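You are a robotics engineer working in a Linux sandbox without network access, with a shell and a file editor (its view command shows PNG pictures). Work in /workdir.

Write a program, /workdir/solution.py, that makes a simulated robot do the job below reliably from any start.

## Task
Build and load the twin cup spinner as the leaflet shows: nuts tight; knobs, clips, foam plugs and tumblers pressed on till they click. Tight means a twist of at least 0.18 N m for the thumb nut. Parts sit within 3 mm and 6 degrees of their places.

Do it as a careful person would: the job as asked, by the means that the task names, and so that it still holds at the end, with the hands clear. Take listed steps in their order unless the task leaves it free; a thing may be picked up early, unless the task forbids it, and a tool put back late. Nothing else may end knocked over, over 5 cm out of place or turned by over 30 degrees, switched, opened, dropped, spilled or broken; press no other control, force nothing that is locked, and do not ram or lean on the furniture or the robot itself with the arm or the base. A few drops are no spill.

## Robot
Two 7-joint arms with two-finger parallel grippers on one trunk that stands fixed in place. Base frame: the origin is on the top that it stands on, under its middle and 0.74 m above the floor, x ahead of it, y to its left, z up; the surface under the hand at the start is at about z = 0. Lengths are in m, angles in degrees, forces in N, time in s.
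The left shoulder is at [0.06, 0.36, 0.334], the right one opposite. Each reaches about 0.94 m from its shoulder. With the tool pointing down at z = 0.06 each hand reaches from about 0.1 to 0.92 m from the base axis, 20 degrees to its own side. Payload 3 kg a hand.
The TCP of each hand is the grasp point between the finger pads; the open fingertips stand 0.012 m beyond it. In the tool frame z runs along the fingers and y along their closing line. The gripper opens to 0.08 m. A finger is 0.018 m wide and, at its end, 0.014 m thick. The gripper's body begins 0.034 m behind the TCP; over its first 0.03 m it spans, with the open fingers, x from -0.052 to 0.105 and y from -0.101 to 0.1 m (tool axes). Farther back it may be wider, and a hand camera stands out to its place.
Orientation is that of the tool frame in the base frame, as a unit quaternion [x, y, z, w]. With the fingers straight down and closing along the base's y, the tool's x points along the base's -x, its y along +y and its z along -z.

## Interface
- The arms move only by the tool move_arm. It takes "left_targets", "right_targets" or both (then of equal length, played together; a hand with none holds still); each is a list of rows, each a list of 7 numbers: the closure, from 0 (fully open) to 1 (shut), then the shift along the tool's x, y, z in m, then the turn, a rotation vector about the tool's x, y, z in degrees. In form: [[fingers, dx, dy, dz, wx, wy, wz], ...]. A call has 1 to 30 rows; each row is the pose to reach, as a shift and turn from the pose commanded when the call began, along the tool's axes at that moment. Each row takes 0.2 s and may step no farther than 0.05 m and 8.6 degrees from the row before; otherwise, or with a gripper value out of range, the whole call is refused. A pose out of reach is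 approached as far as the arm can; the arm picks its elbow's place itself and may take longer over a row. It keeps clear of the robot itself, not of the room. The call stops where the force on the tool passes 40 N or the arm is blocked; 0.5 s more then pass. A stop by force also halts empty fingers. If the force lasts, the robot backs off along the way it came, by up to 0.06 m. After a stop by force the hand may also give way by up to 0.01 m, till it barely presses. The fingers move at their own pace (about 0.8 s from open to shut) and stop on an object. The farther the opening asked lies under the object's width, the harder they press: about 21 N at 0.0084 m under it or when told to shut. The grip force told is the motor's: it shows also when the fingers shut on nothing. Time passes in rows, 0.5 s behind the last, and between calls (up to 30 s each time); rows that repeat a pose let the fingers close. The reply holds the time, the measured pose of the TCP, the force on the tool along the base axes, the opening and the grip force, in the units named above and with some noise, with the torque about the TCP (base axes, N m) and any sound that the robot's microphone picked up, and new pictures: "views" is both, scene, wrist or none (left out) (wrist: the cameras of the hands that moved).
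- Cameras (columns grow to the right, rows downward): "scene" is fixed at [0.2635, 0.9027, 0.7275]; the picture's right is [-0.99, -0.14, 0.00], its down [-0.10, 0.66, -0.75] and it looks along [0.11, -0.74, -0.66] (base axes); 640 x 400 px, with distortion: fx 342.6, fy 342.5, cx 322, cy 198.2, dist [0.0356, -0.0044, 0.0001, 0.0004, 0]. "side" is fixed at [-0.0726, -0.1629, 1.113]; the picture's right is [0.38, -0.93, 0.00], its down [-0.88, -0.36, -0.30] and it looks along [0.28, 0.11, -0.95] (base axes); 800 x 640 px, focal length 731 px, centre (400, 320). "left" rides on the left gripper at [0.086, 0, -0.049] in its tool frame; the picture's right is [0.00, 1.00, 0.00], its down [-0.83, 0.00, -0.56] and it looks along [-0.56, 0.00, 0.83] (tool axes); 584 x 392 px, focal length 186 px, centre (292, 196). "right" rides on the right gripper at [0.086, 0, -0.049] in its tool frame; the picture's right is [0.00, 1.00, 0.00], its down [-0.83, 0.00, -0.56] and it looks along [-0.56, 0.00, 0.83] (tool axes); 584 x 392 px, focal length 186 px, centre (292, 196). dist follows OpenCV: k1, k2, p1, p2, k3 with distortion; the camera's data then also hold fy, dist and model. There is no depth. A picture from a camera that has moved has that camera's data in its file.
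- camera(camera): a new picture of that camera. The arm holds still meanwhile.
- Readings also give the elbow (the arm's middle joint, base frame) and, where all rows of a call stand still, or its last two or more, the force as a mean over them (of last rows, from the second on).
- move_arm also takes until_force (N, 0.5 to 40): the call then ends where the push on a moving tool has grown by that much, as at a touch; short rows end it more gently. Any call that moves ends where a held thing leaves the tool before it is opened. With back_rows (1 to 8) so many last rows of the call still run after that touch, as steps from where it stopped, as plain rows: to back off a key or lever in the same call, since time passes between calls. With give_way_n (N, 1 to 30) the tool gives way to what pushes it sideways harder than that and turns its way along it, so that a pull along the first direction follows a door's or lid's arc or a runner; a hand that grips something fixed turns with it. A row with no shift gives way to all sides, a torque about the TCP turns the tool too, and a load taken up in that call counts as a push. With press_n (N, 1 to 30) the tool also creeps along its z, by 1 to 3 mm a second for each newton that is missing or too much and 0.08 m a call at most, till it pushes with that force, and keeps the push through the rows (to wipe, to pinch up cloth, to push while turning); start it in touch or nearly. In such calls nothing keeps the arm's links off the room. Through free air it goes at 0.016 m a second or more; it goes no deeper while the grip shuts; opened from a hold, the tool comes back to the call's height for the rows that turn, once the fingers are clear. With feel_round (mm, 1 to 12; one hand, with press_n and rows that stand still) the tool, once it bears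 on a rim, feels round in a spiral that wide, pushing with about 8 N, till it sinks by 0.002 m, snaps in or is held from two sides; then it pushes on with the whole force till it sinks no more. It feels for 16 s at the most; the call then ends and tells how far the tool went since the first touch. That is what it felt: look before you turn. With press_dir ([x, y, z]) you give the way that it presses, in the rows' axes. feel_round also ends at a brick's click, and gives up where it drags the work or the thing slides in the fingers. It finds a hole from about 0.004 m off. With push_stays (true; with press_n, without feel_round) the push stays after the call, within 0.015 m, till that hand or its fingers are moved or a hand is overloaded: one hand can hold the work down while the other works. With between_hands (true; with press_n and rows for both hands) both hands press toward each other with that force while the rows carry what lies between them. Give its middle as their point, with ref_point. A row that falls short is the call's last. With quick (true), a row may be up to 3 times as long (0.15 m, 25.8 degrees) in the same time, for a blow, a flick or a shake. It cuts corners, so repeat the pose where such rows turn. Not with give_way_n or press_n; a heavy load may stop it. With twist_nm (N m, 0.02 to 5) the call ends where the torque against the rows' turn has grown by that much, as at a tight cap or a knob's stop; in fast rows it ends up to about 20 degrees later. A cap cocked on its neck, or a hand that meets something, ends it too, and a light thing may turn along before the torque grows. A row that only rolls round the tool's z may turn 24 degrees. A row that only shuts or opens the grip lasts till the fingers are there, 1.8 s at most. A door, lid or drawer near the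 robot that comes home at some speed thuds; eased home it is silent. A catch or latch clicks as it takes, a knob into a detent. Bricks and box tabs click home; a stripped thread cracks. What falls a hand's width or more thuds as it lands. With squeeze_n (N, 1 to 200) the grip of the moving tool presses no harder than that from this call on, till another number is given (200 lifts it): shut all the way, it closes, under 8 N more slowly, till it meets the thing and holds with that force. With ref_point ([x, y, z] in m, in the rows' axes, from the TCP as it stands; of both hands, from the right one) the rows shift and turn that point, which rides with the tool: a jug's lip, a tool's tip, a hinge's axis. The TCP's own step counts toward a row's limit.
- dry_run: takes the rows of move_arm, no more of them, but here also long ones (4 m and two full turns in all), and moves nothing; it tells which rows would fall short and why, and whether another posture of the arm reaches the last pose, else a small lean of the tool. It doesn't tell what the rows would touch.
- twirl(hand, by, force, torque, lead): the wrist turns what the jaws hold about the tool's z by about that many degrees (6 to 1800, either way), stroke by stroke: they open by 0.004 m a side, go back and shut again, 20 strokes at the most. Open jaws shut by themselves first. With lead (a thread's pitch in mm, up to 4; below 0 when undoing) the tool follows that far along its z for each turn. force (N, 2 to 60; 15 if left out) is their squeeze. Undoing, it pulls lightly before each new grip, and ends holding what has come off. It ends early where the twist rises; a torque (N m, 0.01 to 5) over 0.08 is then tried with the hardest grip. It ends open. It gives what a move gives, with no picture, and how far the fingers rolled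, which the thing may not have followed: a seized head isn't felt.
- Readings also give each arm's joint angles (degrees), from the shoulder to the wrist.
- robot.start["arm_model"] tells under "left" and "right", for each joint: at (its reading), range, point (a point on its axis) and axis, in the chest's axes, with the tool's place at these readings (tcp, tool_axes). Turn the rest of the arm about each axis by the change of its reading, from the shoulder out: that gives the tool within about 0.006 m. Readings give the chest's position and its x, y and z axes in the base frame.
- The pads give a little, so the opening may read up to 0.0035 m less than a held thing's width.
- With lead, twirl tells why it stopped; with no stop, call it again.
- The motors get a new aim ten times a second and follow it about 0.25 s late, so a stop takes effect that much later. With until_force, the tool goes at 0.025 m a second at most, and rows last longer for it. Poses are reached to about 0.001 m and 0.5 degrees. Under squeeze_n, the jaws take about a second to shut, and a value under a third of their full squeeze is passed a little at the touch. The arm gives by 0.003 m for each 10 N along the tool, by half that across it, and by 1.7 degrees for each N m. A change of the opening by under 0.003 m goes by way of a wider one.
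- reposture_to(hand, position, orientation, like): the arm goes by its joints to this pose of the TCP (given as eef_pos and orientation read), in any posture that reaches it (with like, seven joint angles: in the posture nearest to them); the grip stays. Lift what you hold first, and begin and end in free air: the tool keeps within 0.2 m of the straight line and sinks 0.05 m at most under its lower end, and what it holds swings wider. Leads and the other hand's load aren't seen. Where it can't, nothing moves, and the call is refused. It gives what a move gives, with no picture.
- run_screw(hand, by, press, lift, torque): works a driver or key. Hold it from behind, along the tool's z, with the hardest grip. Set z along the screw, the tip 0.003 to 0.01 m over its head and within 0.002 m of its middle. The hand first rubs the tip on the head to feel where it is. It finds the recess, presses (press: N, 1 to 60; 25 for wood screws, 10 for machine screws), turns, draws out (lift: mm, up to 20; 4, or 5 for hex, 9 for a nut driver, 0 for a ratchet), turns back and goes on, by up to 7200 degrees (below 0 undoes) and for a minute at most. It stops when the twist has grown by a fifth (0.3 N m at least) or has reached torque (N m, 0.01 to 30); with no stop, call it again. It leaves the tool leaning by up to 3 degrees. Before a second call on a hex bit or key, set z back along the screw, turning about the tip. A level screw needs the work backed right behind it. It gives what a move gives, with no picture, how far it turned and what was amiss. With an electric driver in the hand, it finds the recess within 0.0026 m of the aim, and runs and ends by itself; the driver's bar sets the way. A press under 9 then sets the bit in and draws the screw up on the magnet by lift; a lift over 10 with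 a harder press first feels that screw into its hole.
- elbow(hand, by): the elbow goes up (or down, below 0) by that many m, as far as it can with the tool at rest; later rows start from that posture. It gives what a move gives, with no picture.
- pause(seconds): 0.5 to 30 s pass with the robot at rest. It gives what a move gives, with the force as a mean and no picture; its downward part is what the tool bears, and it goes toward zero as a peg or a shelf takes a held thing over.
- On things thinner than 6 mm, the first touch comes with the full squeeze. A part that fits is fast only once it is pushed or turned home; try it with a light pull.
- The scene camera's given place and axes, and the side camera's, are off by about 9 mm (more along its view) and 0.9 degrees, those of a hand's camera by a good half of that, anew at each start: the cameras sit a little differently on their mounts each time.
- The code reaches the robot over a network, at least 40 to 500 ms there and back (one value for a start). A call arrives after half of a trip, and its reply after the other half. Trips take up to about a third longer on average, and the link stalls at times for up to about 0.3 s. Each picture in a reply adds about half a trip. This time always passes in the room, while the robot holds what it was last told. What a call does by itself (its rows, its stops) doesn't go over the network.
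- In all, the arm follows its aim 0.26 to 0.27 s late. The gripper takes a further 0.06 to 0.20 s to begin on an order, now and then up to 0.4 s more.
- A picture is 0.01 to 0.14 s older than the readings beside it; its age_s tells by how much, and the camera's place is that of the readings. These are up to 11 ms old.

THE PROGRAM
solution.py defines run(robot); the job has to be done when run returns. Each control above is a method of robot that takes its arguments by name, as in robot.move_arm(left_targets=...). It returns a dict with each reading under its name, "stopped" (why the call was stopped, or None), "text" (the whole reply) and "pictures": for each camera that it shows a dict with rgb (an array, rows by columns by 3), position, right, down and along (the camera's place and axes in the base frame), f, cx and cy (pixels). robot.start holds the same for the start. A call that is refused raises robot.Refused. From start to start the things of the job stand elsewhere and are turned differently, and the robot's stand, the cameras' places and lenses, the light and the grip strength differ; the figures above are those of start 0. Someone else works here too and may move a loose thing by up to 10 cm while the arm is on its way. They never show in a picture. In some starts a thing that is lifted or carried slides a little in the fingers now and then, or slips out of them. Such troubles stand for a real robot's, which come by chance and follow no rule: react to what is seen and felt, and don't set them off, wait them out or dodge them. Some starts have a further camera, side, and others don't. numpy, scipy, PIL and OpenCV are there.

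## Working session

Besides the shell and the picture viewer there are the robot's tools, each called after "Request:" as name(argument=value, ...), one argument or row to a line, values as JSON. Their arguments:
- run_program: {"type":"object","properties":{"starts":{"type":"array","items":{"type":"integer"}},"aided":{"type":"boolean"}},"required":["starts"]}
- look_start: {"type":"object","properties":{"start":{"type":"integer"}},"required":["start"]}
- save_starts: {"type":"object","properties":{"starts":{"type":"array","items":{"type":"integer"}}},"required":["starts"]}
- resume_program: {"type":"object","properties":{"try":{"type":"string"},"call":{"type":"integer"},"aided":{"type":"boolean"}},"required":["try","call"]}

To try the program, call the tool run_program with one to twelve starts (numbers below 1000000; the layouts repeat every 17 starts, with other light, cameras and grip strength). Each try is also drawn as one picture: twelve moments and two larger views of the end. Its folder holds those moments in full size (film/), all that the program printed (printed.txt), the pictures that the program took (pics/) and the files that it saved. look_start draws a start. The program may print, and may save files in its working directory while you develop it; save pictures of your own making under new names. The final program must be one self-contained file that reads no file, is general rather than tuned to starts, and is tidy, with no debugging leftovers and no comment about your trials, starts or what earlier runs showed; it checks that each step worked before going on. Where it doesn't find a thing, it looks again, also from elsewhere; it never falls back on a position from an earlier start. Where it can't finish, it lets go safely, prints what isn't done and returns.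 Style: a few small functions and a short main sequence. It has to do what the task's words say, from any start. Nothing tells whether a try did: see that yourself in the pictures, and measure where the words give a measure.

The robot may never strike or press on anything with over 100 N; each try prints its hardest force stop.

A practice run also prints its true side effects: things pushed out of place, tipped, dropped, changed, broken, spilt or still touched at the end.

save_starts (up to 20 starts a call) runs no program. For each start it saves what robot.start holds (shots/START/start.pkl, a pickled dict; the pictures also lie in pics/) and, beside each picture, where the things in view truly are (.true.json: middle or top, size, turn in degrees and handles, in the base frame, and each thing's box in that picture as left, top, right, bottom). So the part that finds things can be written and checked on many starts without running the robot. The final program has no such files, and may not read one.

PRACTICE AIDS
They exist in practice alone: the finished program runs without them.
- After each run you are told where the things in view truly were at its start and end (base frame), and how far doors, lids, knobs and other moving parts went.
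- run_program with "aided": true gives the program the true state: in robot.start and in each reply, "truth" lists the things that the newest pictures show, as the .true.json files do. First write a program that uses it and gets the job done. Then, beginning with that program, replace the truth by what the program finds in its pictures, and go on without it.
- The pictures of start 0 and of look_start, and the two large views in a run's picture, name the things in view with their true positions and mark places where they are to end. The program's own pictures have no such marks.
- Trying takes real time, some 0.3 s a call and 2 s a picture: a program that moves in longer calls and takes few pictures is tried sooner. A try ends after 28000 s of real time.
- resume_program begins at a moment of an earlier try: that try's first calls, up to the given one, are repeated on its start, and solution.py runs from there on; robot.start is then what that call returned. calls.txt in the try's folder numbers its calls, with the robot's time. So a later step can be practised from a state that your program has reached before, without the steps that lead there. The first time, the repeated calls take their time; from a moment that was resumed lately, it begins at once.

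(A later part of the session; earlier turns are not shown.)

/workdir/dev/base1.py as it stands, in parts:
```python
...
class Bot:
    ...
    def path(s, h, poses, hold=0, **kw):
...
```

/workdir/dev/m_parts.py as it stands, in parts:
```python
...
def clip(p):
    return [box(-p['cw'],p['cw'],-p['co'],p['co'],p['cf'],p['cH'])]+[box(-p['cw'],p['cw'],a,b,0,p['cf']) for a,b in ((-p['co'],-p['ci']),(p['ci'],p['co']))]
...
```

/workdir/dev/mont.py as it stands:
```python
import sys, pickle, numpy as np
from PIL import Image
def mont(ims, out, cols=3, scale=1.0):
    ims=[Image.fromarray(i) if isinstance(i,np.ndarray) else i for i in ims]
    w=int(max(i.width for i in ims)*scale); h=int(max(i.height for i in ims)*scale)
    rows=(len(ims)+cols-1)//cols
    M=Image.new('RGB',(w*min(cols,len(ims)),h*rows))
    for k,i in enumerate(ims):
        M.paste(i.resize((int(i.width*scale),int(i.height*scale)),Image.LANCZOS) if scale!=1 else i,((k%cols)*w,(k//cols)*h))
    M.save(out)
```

View /workdir/start0/pics/000_side.png

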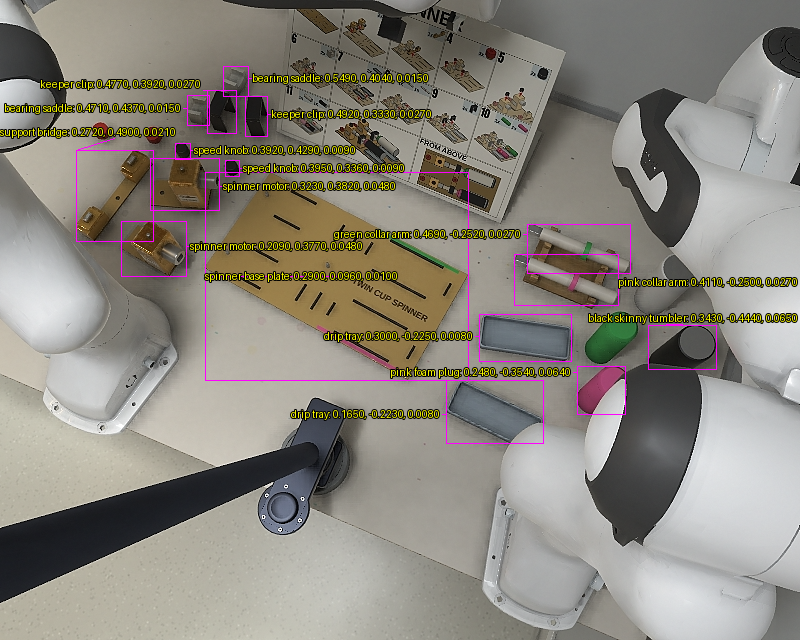

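View /workdir/start0/pics/000_scene.png

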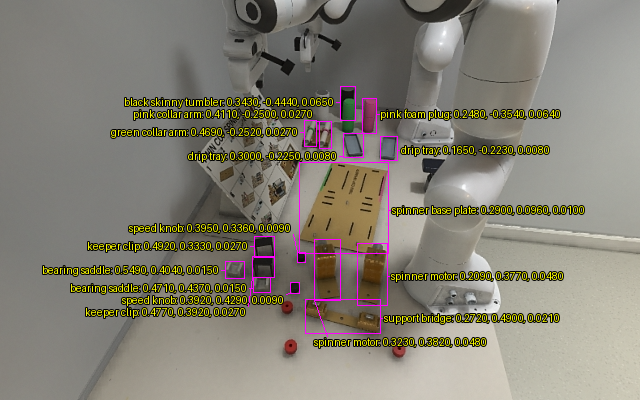

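```bash
mkdir -p /workdir/src && cd /workdir/src && cat > 10_geom.py <<'EOF'
"""Builds and loads the twin cup spinner. Lengths are in mm, angles in degrees, poses are 4 x 4 matrices."""
import itertools
from functools import cached_property, lru_cache

import cv2
import numpy as np
from numpy.linalg import inv, norm
from scipy.spatial.transform import Rotation

cv2.setNumThreads(1)
X, Y, Z = np.eye(3)
FAR = 40.0  # clearances beyond this don't matter
RANDOM = np.random.default_rng(0)


class Trouble(Exception):
    """A step did not work out."""


# ---------------------------------------------------------------- geometry

def pose(shift=(0, 0, 0), turn=(0, 0, 0)):
    """The pose with this shift and rotation vector."""
    result = np.eye(4)
    result[:3, :3], result[:3, 3] = Rotation.from_rotvec(np.radians(turn)).as_matrix(), shift
    return result


def axes_pose(origin, x, z):
    return np.vstack([np.column_stack([x, np.cross(z, x), z, origin]), [0, 0, 0, 1]])


def turn_about(point, turn):
    return pose(point, turn) @ pose(-np.asarray(point, float))


def turn_of(frame):
    return np.degrees(Rotation.from_matrix(frame[..., :3, :3]).as_rotvec())


def apply(frame, points):
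    """Points carried by a pose, or by each of several."""
    return points @ np.swapaxes(frame[..., :3, :3], -1, -2) + frame[..., None, :3, 3]


def unit(vector):
    return vector / np.maximum(norm(vector, axis=-1, keepdims=True), 1e-9)


def between(first, last, step, turn_step):
    """Evenly spaced poses that lead from first to last."""
    shift, turn = last[:3, 3] - first[:3, 3], turn_of(inv(first) @ last)
    count = int(max(norm(shift) / step, norm(turn) / turn_step)) + 1
    return [pose(shift * k / count) @ first @ pose(turn=turn * k / count) for k in range(1, count + 1)]


class Solid:
    """A box whose edges along one axis may be rounded; fully rounded, it is a cylinder."""

    def __init__(self, x, y, z, radius=0.0, axis=2, colour=None):
        low, high = np.array([span if np.ndim(span) else (-span, span) for span in (x, y, z)], float).T
        self.centre, self.half, self.radius, self.colour = (low + high) / 2, (high - low) / 2, radius, colour
        self.order = [(axis + 1) % 3, (axis + 2) % 3, axis]
        self.u, self.v, self.w = np.eye(3)[self.order]
        self.length = self.half[axis]
        self.core = (self.half - radius) * (self.u + self.v)

    def distance(self, points):
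        u, v, w = (abs(points[..., k] - self.centre[k]) - self.half[k] for k in self.order)
        u, v = u + self.radius, v + self.radius
        side = np.hypot(np.maximum(u, 0), np.maximum(v, 0)) + np.minimum(np.maximum(u, v), 0) - self.radius
        return np.hypot(np.maximum(side, 0), np.maximum(w, 0)) + np.minimum(np.maximum(side, w), 0)

    def outward(self, angles):
        """Side normals at these angles (radians) and the outline's points that belong to them."""
        normals = np.outer(np.cos(angles), self.u) + np.outer(np.sin(angles), self.v)
        return normals, self.centre + np.sign(normals) * self.core + self.radius * normals

    def outline(self, step):
        """Points and tangents round the middle cross-section."""
        corners = self.outward((np.arange(64) + 0.5) * np.pi / 32)[1]
        sides = np.roll(corners, -1, 0) - corners
        ends = np.cumsum(norm(sides, axis=1))
        count = max(int(ends[-1] / step), 8)
        along = (np.arange(count) + 0.5) * ends[-1] / count
        k = np.searchsorted(ends, along)
        return corners[k] + sides[k] - unit(sides[k]) * (ends[k] - along)[:, None], unit(sides[k])

    def skin(self, step):
        """Points all over the surface."""
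        loop = np.vstack([self.outline(step)[0], self.outward(np.pi / 4 * np.arange(1, 8, 2))[1]])
        heights = np.linspace(-self.length, self.length, int(2 * self.length / step) + 2)
        spans = [np.linspace(-h, h, int(2 * h / step) + 2)[1:-1] for h in self.half[self.order[:2]]]
        cap = self.centre + np.reshape([a * self.u + b * self.v for a, b in itertools.product(*spans)], (-1, 3))
        cap = cap[self.distance(cap) < 0]
        return np.vstack([loop + h * self.w for h in heights] + [cap + h * self.w for h in heights[[0, -1]]])

    @cached_property
    def faces(self):
        normals, points = self.outward(np.linspace(0, 2 * np.pi, 24 if self.radius else 4, endpoint=False))
        offsets = np.r_[(normals * points).sum(1), self.length + np.array([1, -1]) * (self.centre @ self.w)]
        return np.vstack([normals, self.w, -self.w]), offsets - 0.1 - 0.009 * self.radius

    def hides(self, points, eye):
        normals, offsets = self.faces
        slope = (eye - points) @ normals.T + 1e-9
        crossing = (offsets - points @ normals.T) / slope
        return np.where(slope < 0, crossing, 0).max(1, initial=0) < np.where(slope > 0, crossing, 1).min(1, initial=1)


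def cylinder(radius, span, axis=2, at=(0, 0), colour=None):
    spans = [(c - radius, c + radius) for c in at]
    spans.insert(axis, span)
    return Solid(*spans, radius, axis, colour)


class Shape:
    """A union of solids."""

    def __init__(self, *solids, step=10.0):
        self.solids, self.step = solids, step
        low = np.min([s.centre - s.half for s in solids], 0)
        high = np.max([s.centre + s.half for s in solids], 0)
        self.centre, self.size = (low + high) / 2, high - low
        self.corners = np.array(list(itertools.product(*zip(low, high))))

    def distance(self, points):
        return np.min([s.distance(points) for s in self.solids], 0)

    def hides(self, points, eye):
        return np.any([s.hides(points, eye) for s in self.solids], 0)

    @cached_property
    def skin(self):
        points = np.vstack([s.skin(self.step) for s in self.solids])
        return points[self.distance(points) > -0.2]


class Thing:
    """A shape that stands somewhere in the room."""

    def __init__(self, name, shape, place=None):
        self.name, self.shape, self.pose = name, shape, place

    @property
    def centre(self):
        return apply(self.pose, self.shape.centre)[0]


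def clearance(points, things, radii=0.0):
    """For each row of points, how far the balls round them stay from the things."""
    flat = points.reshape(-1, 3)
    radii = np.broadcast_to(radii, points.shape[:-1]).ravel()
    best, reach = np.full(len(flat), FAR), FAR + radii.max()
    low, high = flat.min(0) - reach, flat.max(0) + reach
    for thing in things:
        corners = apply(thing.pose, thing.shape.corners)
        first, last = corners.min(0), corners.max(0)
        if (first < high).all() and (last > low).all():
            near = np.flatnonzero(flat[:, 2] < last[2] + reach)
            near = near[((flat[near] > first - reach) & (flat[near] < last + reach)).all(1)]
            distance = thing.shape.distance(apply(inv(thing.pose), flat[near])) - radii[near]
            best[near] = np.minimum(best[near], distance)
    return best.reshape(points.shape[:-1]).min(-1)

EOF
cat > 30_kin.py <<'EOF'

# ---------------------------------------------------------------- the arms' geometry

CAMERA = pose((86, 0, -49), (-26.76, -26.76, 87.09))  # a hand camera's nominal mount
PALM = Shape(Solid(23, 102, (-62, -34), 8), Solid(32, 104, (-132, -62), 20),
             Solid((76, 106), 16, (-72, -34)), Solid((25, 85), 10, (-100, -60)),
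             Solid((-53, -25), 15, (-95, -46)), step=14.0)
FINGER = Shape(Solid(9, (0, 14.5), (-4, 12)), Solid(10, (0, 21), (-18, -4)), Solid(11, (0, 29), (-35, -18)), step=8.0)


def hand_points(gap):
    finger = FINGER.skin + gap / 2 * Y
    return np.vstack([PALM.skin, finger, finger * (1, -1, 1)])


def spin(axis, angles):
    """Rotation matrices about one axis."""
    cross, angles = np.cross(np.eye(3), axis), np.radians(angles)[..., None, None]
    return np.eye(3) + np.sin(angles) * cross + (1 - np.cos(angles)) * (cross @ cross)


def rotate(matrices, vectors):
    return (matrices @ vectors[..., None])[..., 0]


def angle_about(axis, first, second):
    along = (first @ axis) * (second @ axis)
    return np.degrees(np.arctan2(np.cross(first, second) @ axis, (first * second).sum(-1) - along))


def two_turns(outer, inner, first, second, sign):
    """The angles about two square axes that carry one vector to another; NaN where there are none."""
    a, b = second @ outer, first @ inner
    with np.errstate(invalid='ignore'):
        c = sign * np.sqrt((first * first).sum(-1) - a * a - b * b)
    middle = a[..., None] * outer + b[..., None] * inner + c[..., None] * np.cross(outer, inner)
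    return angle_about(outer, middle, second), angle_about(inner, first, middle)


class Linkage:
    """The kinematics of one arm."""

    def __init__(self, start, name):
        model = start['arm_model'][name]
        chest = axes_pose(1000 * np.array(start['chest position']), *np.array(start['chest axes'])[[0, 2]])
        self.zero, (self.low, self.high) = np.array(model['at']), np.array(model['range']).T
        self.points = apply(chest, 1000 * np.array(model['point']))
        self.axes = unit(np.array(model['axis']) @ chest[:3, :3].T)
        self.tool = chest @ axes_pose(1000 * np.array(model['tcp']), *np.array(model['tool_axes'])[[0, 2]])

    def forward(self, postures):
        """The tool's poses and the joints' points and axes."""
        frames, step = np.tile(np.eye(4), (2, len(postures), 1, 1))
        points, axes = np.zeros((2, len(postures), 7, 3))
        for j, (point, axis) in enumerate(zip(self.points, self.axes)):
            points[:, j], axes[:, j] = apply(frames, point)[:, 0], frames[:, :3, :3] @ axis
            step[:, :3, :3] = spin(axis, postures[:, j] - self.zero[j])
            step[:, :3, 3] = point - step[:, :3, :3] @ point
            frames = frames @ step
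        return frames @ self.tool, points, axes

    def balls(self, postures):
        """The tool's poses, and centres and radii of balls that cover the arm from the shoulder to the hand."""
        tools, points, axes = self.forward(postures)
        shoulder, upper, elbow, wrist = (points[:, j] for j in (1, 2, 3, 5))
        forearm = axes[:, 4] * ((elbow - wrist) * axes[:, 4]).sum(1, keepdims=True)
        balls = [(shoulder + t * (upper - shoulder), 65) for t in (0.3, 0.55, 0.8)]
        balls += [(wrist + t * forearm, 62) for t in (0.85, 0.65)]
        for side in (-1, 1):
            balls += [(shoulder + side * 65 * axes[:, 1], 66), (elbow + side * 50 * axes[:, 3], 62),
                      (wrist + side * 55 * axes[:, 5], 62)]
            balls += [(wrist + t * forearm + side * 50 * axes[:, 5], 50) for t in (0.45, 0.22)]
        balls += [(tools[:, :3, 3] - back * tools[:, :3, 2], 52) for back in (245, 200, 155)]
        return tools, np.stack([b[0] for b in balls], 1), np.array([b[1] for b in balls], float)

    def slack(self, postures):
        return np.minimum(postures - self.low, self.high - postures).min(-1)

    def postures(self, tool, step=8.0):
        """Postures that reach a pose: every branch, for many angles of the last joint."""
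        a, (shoulder, elbow, wrist, last) = self.axes, self.points[[1, 3, 5, 6]]
        q7, side, flip = np.reshape(np.meshgrid(np.arange(self.low[6] + 5, self.high[6], step) - self.zero[6],
                                                (-1, 1), (-1, 1)), (3, -1))
        motion, undo = tool @ inv(self.tool), spin(a[6], -q7)
        turned = motion[:3, :3] @ undo
        back = shoulder - apply(motion, last + undo @ (wrist - last))
        lower, upper = wrist - elbow, shoulder - elbow
        with np.errstate(invalid='ignore'):
            bend = np.degrees(np.arccos((lower @ lower + upper @ upper - (back * back).sum(1))
                                        / (2 * norm(lower) * norm(upper))))
        now = angle_about(a[3], upper, lower)
        q4 = np.sign(now) * bend - now
        q5, q6 = two_turns(a[4], a[5], rotate(turned.swapaxes(1, 2), back), spin(a[3], -q4) @ upper - lower, side)
        rest = turned @ (spin(a[3], q4) @ spin(a[4], q5) @ spin(a[5], q6)).swapaxes(1, 2)
        q1, q2 = two_turns(a[0], a[1], np.tile(a[2], (len(q7), 1)), rest @ a[2], flip)
        q3 = angle_about(a[2], a[1], (spin(a[0], q1) @ spin(a[1], q2)).swapaxes(1, 2) @ rest @ a[1])
        found = (np.column_stack([q1, q2, q3, q4, q5, q6, q7]) + self.zero - self.low) % 360 + self.low
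        return found[self.slack(found) > 4]

    def track(self, postures, tools):
        """How each posture changes, by the least joint motion, as the tool passes these poses; NaN if it can't."""
        trail = []
        for tool in tools:
            for _ in range(3):
                now, points, axes = self.forward(postures)
                error = np.c_[tool[:3, 3] - now[:, :3, 3], 5 * turn_of(tool @ inv(now))]
                jacobian = np.dstack([np.cross(axes, now[:, None, :3, 3] - points) * np.pi / 180, 5 * axes])
                weights = np.linalg.solve(jacobian.swapaxes(1, 2) @ jacobian + 0.02 * np.eye(6), error[..., None])
                postures = postures + np.clip(jacobian @ weights, -20, 20)[..., 0]
            trail.append(np.where(norm(error, axis=1, keepdims=True) < 2, postures, np.nan))
        return np.stack(trail, 1)

EOF
cd /workdir; cat > /tmp/t1.py <<'EOF'
import pickle,time
exec(open('src/10_geom.py').read()); exec(open('src/30_kin.py').read())
s=pickle.load(open('shots/3/start.pkl','rb'))
print(len(hand_points(40)),len(PALM.skin))
for h in ('left','right'):
    L=Linkage(s,h)
    q=np.random.uniform(L.low+10,L.high-10,(200,7)); q[:,3]=np.random.uniform(35,165,200)
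    T=L.forward(q)[0]; bad=0; t=time.time(); worst=0
    for k in range(200):
        Q=L.postures(T[k])
        if len(Q)==0: bad+=1; continue
        F=L.forward(Q)[0]; worst=max(worst,abs(F[:,:3,3]-T[k,:3,3]).max())
        if abs(Q-q[k]).max(1).min()>25: bad+=1
    print(h,bad,worst,(time.time()-t)/200)
    t=time.time(); tr=L.track(q[:1],between(T[0],pose((0,0,100))@T[0],30,10)); print(time.time()-t,tr.round())
EOF
python /tmp/t1.py
```

```text
1128 772
left 26 0.11521628055754718 0.00756172776222229
0.04289102554321289 [[[-147.   72. -129.   69. -140.   -0.   73.]
  [-150.   69. -130.   61. -138.   -4.   71.]
  [-157.   66. -133.   52. -132.   -9.   70.]
  [  nan   nan   nan   nan   nan   nan   nan]]]
right 27 0.15443611271871305 0.006329344511032104
0.02460312843322754 [[[ 111.   61. -124.   71.   44.  166. -156.]
  [ 107.   58. -124.   64.   47.  170. -152.]
  [ 102.   54. -124.   55.   53.  174. -147.]
  [  96.   50. -123.   46.   67.  177. -134.]]]
```

```bash
cd /workdir; python - <<'EOF'
import sys; sys.path.insert(0,'dev')
from mont import mont
from PIL import Image
import glob,os,pickle,numpy as np
ims=[]
for k in range(17):
    s=pickle.load(open(f'shots/{k}/start.pkl','rb'))
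    P=s['pictures']; print(k,P['scene']['position'],P['side']['position'] if 'side' in P else None, s['chest position'], s['chest axes'][0], np.round(s['right_joint angles']), np.round(s['left_joint angles']))
    if 'side' in P: ims.append(P['side']['rgb'])
print(len(ims)); mont(ims[:12],'v/f.png',4,.5)
EOF
```

```text
0 [0.2635 0.9027 0.7275] [-0.0726 -0.1629  1.113 ] [-0.0002, 0.0003, 0.334] [1.0, 0.0004, 0.0] [  1. -17.   2. 148.   1.  49.   2.] [ 27.   5.   4. 112.  -0.  63.  31.]
1 [0.3233 0.9107 0.7529] [-0.0035 -0.1144  1.1581] [-0.0001, -0.0001, 0.334] [1.0, 0.0004, 0.0] [ -6. -13.   0. 136.   0.  57.  -6.] [ 16.   3.   4. 123.  -0.  54.  21.]
2 [-0.1087 -0.0458  0.8815] [0.3103 0.1721 1.0149] [0.0002, -0.0, 0.3336] [1.0, 0.0004, 0.0] [-87. -23.  -1. 141.  -1.  62. -88.] [26. 27.  7. 85. -4. 69. 34.]
3 [0.5537 0.5409 0.7641] [ 0.0422 -0.3107  1.1667] [0.0001, 0.0002, 0.3339] [1.0, 0.0004, 0.0] [-26. -29.   0. 149.   0.  60. -25.] [ 14.  20.  36.  97. -13.  67.  54.]
4 [-0.1083 -0.051   0.8851] [0.5471 0.0944 1.0095] [-0.0, -0.0, 0.3339] [1.0, 0.0, 0.0] [-86. -23.  -2. 140.  -1.  62. -88.] [36. 18.  9. 93. -3. 69. 45.]
5 [-0.0088  0.2356  0.9453] [ 0.5509 -0.5113  1.1838] [-0.0, 0.0002, 0.3341] [1.0, 0.0004, 0.0] [-50. -22. -20. 144.  -9.  57. -64.] [ 37.  10.   5. 105.  -1.  65.  43.]
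6 [0.4496 0.4772 0.6852] [-0.1457 -0.5064  1.5175] [-0.0, -0.0, 0.3339] [1.0, 0.0, 0.0] [-86. -23.  -2. 140.  -1.  62. -88.] [40. 24.  5. 90. -2. 66. 45.]
7 [0.46   1.046  1.1068] [-0.8528  1.705   1.244 ] [0.0001, 0.0, 0.334] [1.0, 0.0, 0.0] [  6. -16.   9. 152.   4.  44.  12.] [ 14.  10.   6. 104.  -1.  66.  21.]
8 [0.5021 0.7921 0.8884] [-0.0193 -0.3139  1.1725] [0.0001, 0.0003, 0.3341] [1.0, 0.0004, 0.0] [-28. -43.   4. 161.   4.  62. -26.] [41. 22.  2. 87. -1. 70. 44.]
9 [0.1321 0.2281 0.9626] [-0.2286 -0.4866  1.4689] [-0.0001, 0.0, 0.3341] [1.0, 0.0004, 0.0] [-89. -20.  -0. 145.   0.  55. -89.] [29. 21.  5. 99. -2. 60. 35.]
10 [-0.1083 -0.0479  0.883 ] [0.3523 0.4585 0.6742] [0.0002, -0.0, 0.3339] [1.0, 0.0004, 0.0] [-88. -21.  -0. 144.  -0.  57. -89.] [ 37.  10.   5. 103.  -1.  66.  42.]
11 [-0.1097 -0.3727  1.4721] [ 0.4141 -0.38    1.1746] [-0.0001, 0.0001, 0.3341] [1.0, 0.0004, 0.0] [-30. -24.   2. 153.   1.  51. -29.] [30. 30.  5. 80. -3. 70. 35.]
12 [0.5773 0.4094 1.1708] [-0.4542  0.1986  1.1711] [0.0001, -0.0001, 0.334] [1.0, 0.0004, 0.0] [-87. -16.  -2. 148.  -1.  48. -88.] [40. 23.  5. 87. -2. 70. 45.]
13 [-0.103  -0.0399  0.8823] [0.4639 0.904  1.2987] [0.0001, 0.0001, 0.334] [1.0, 0.0004, 0.0] [-90. -16.   1. 148.   0.  48. -89.] [36. 18.  4. 99. -2. 63. 40.]
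14 [-0.1914 -0.1258  1.4808] [ 0.0453 -0.6892  1.4805] [0.0001, 0.0001, 0.334] [1.0, 0.0004, 0.0] [-22. -38.   0. 152.   0.  66. -22.] [  8.  33.  44.  92. -24.  66.  58.]
15 [-0.0845  0.0885  0.9973] [0.4683 0.5125 1.1486] [0.0001, 0.0001, 0.334] [1.0, 0.0004, 0.0] [-18. -27.  -0. 144.  -0.  63. -19.] [35. 21.  7. 95. -3. 64. 44.]
16 [0.5719 0.5703 0.7367] [-0.1291 -0.3672  1.4651] [-0.0002, 0.0, 0.3339] [1.0, 0.0004, 0.0] [  3. -48. -17. 162. -14.  66.  -3.] [31. 29.  3. 85. -2. 66. 34.]
17
```

View /workdir/v/f.png

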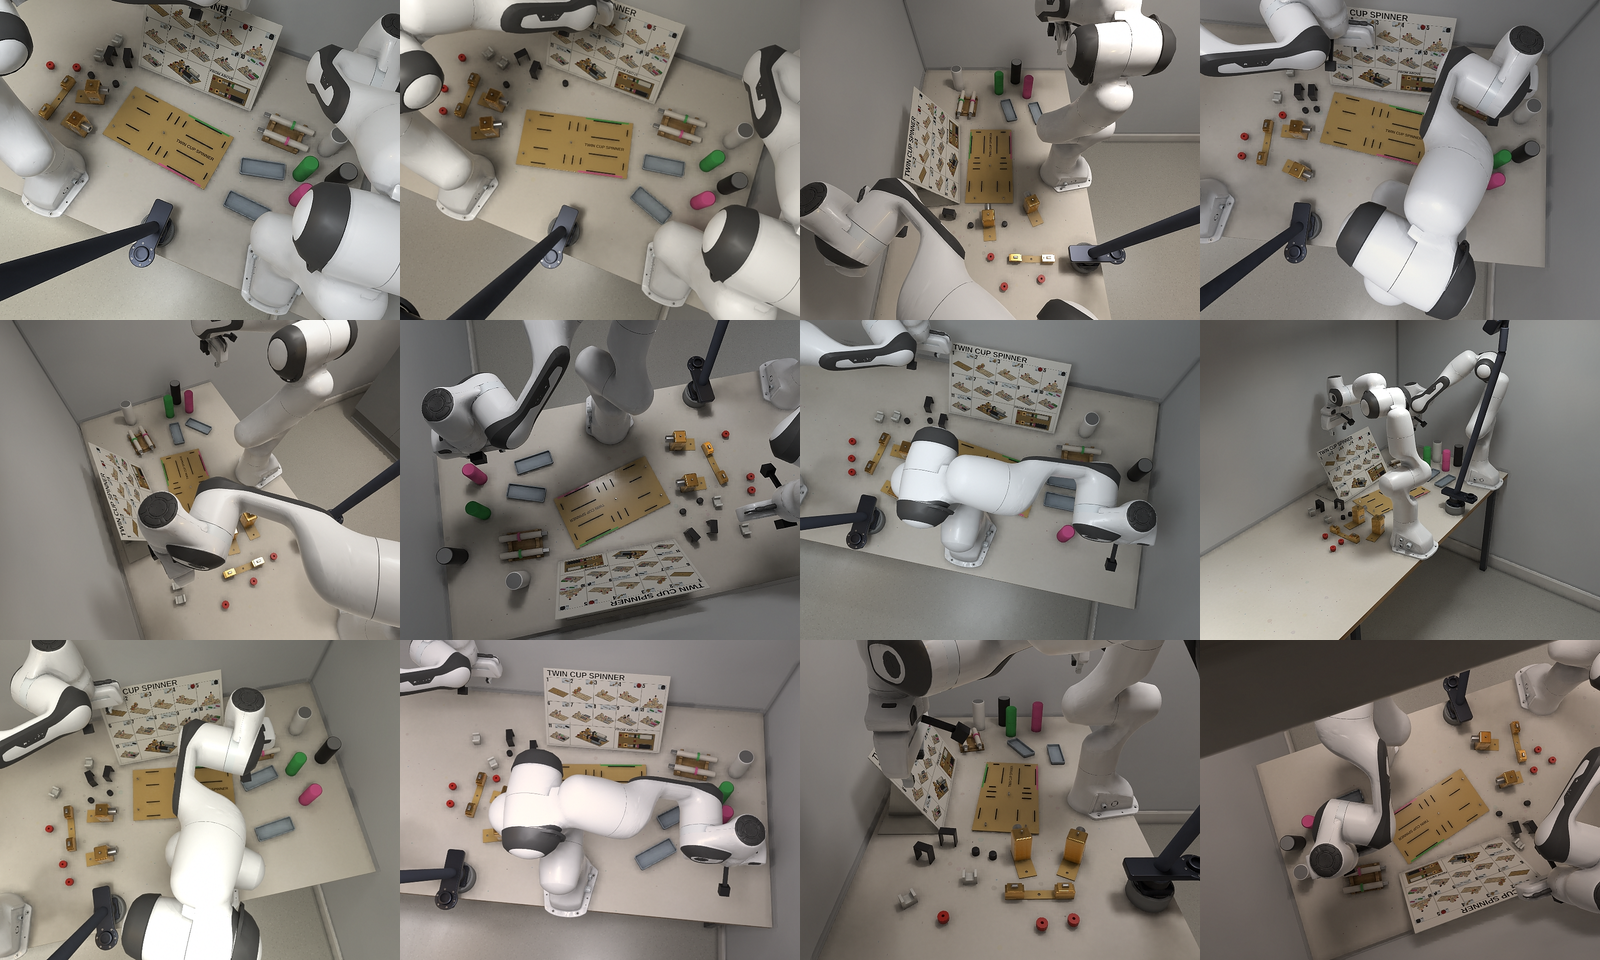

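```bash
cd /workdir; cat > dev/ov.py <<'EOF'
import pickle,sys
exec(open('/workdir/src/10_geom.py').read()); exec(open('/workdir/src/30_kin.py').read())
sys.path.insert(0,'/workdir/dev')
from mont import mont
def pj(p,P):
    R=np.array([p['right'],p['down'],p['along']]); q=(np.atleast_2d(P)-1000*np.array(p['position']))@R.T
    return q[:,:2]/q[:,2:]*p['f']+[p['cx'],p['cy']],q[:,2]
def ray(p,u,v):
    R=np.array([p['right'],p['down'],p['along']]); return 1000*np.array(p['position']),unit(np.array([(u-p['cx'])/p['f'],(v-p['cy'])/p['f'],1])@R)
if __name__=='__main__':
  ims=[]
  for k in (7,10,5,6):
    s=pickle.load(open(f'shots/{k}/start.pkl','rb')); p=s['pictures']['side']; im=p['rgb'].copy()
    for h,y in (('left',360),('right',-360)):
        L=Linkage(s,h); T,C,r=L.balls(np.array([s[h+'_joint angles']]))
        uv,z=pj(p,C[0])
        for a,b,c in zip(uv,z,r):
            if b>100: cv2.circle(im,tuple(int(x) for x in a),int(c*p['f']/b),(0,255,0),1)
        P=np.vstack([apply(T[0],hand_points(80)[::3]),Shape(Solid((-90,135),(y-92,y+92),(0,20),40),Solid((-70,130),(y-72,y+72),(0,140),65),cylinder(66,(0,334),at=(60,y)),step=20).skin,
           Shape(Solid((-60,90),(-32,32),(60,100),10),cylinder(48,(0,60),at=(10,0)),step=20).skin,np.linspace((10,0,90),(-130,0,880),30)])
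        for a in pj(p,P)[0]: cv2.circle(im,tuple(int(x) for x in a),1,(255,0,0),-1)
    ims.append(im)
  mont(ims,'v/f.png',2)
EOF
python dev/ov.py
```

```text
(no output)
```

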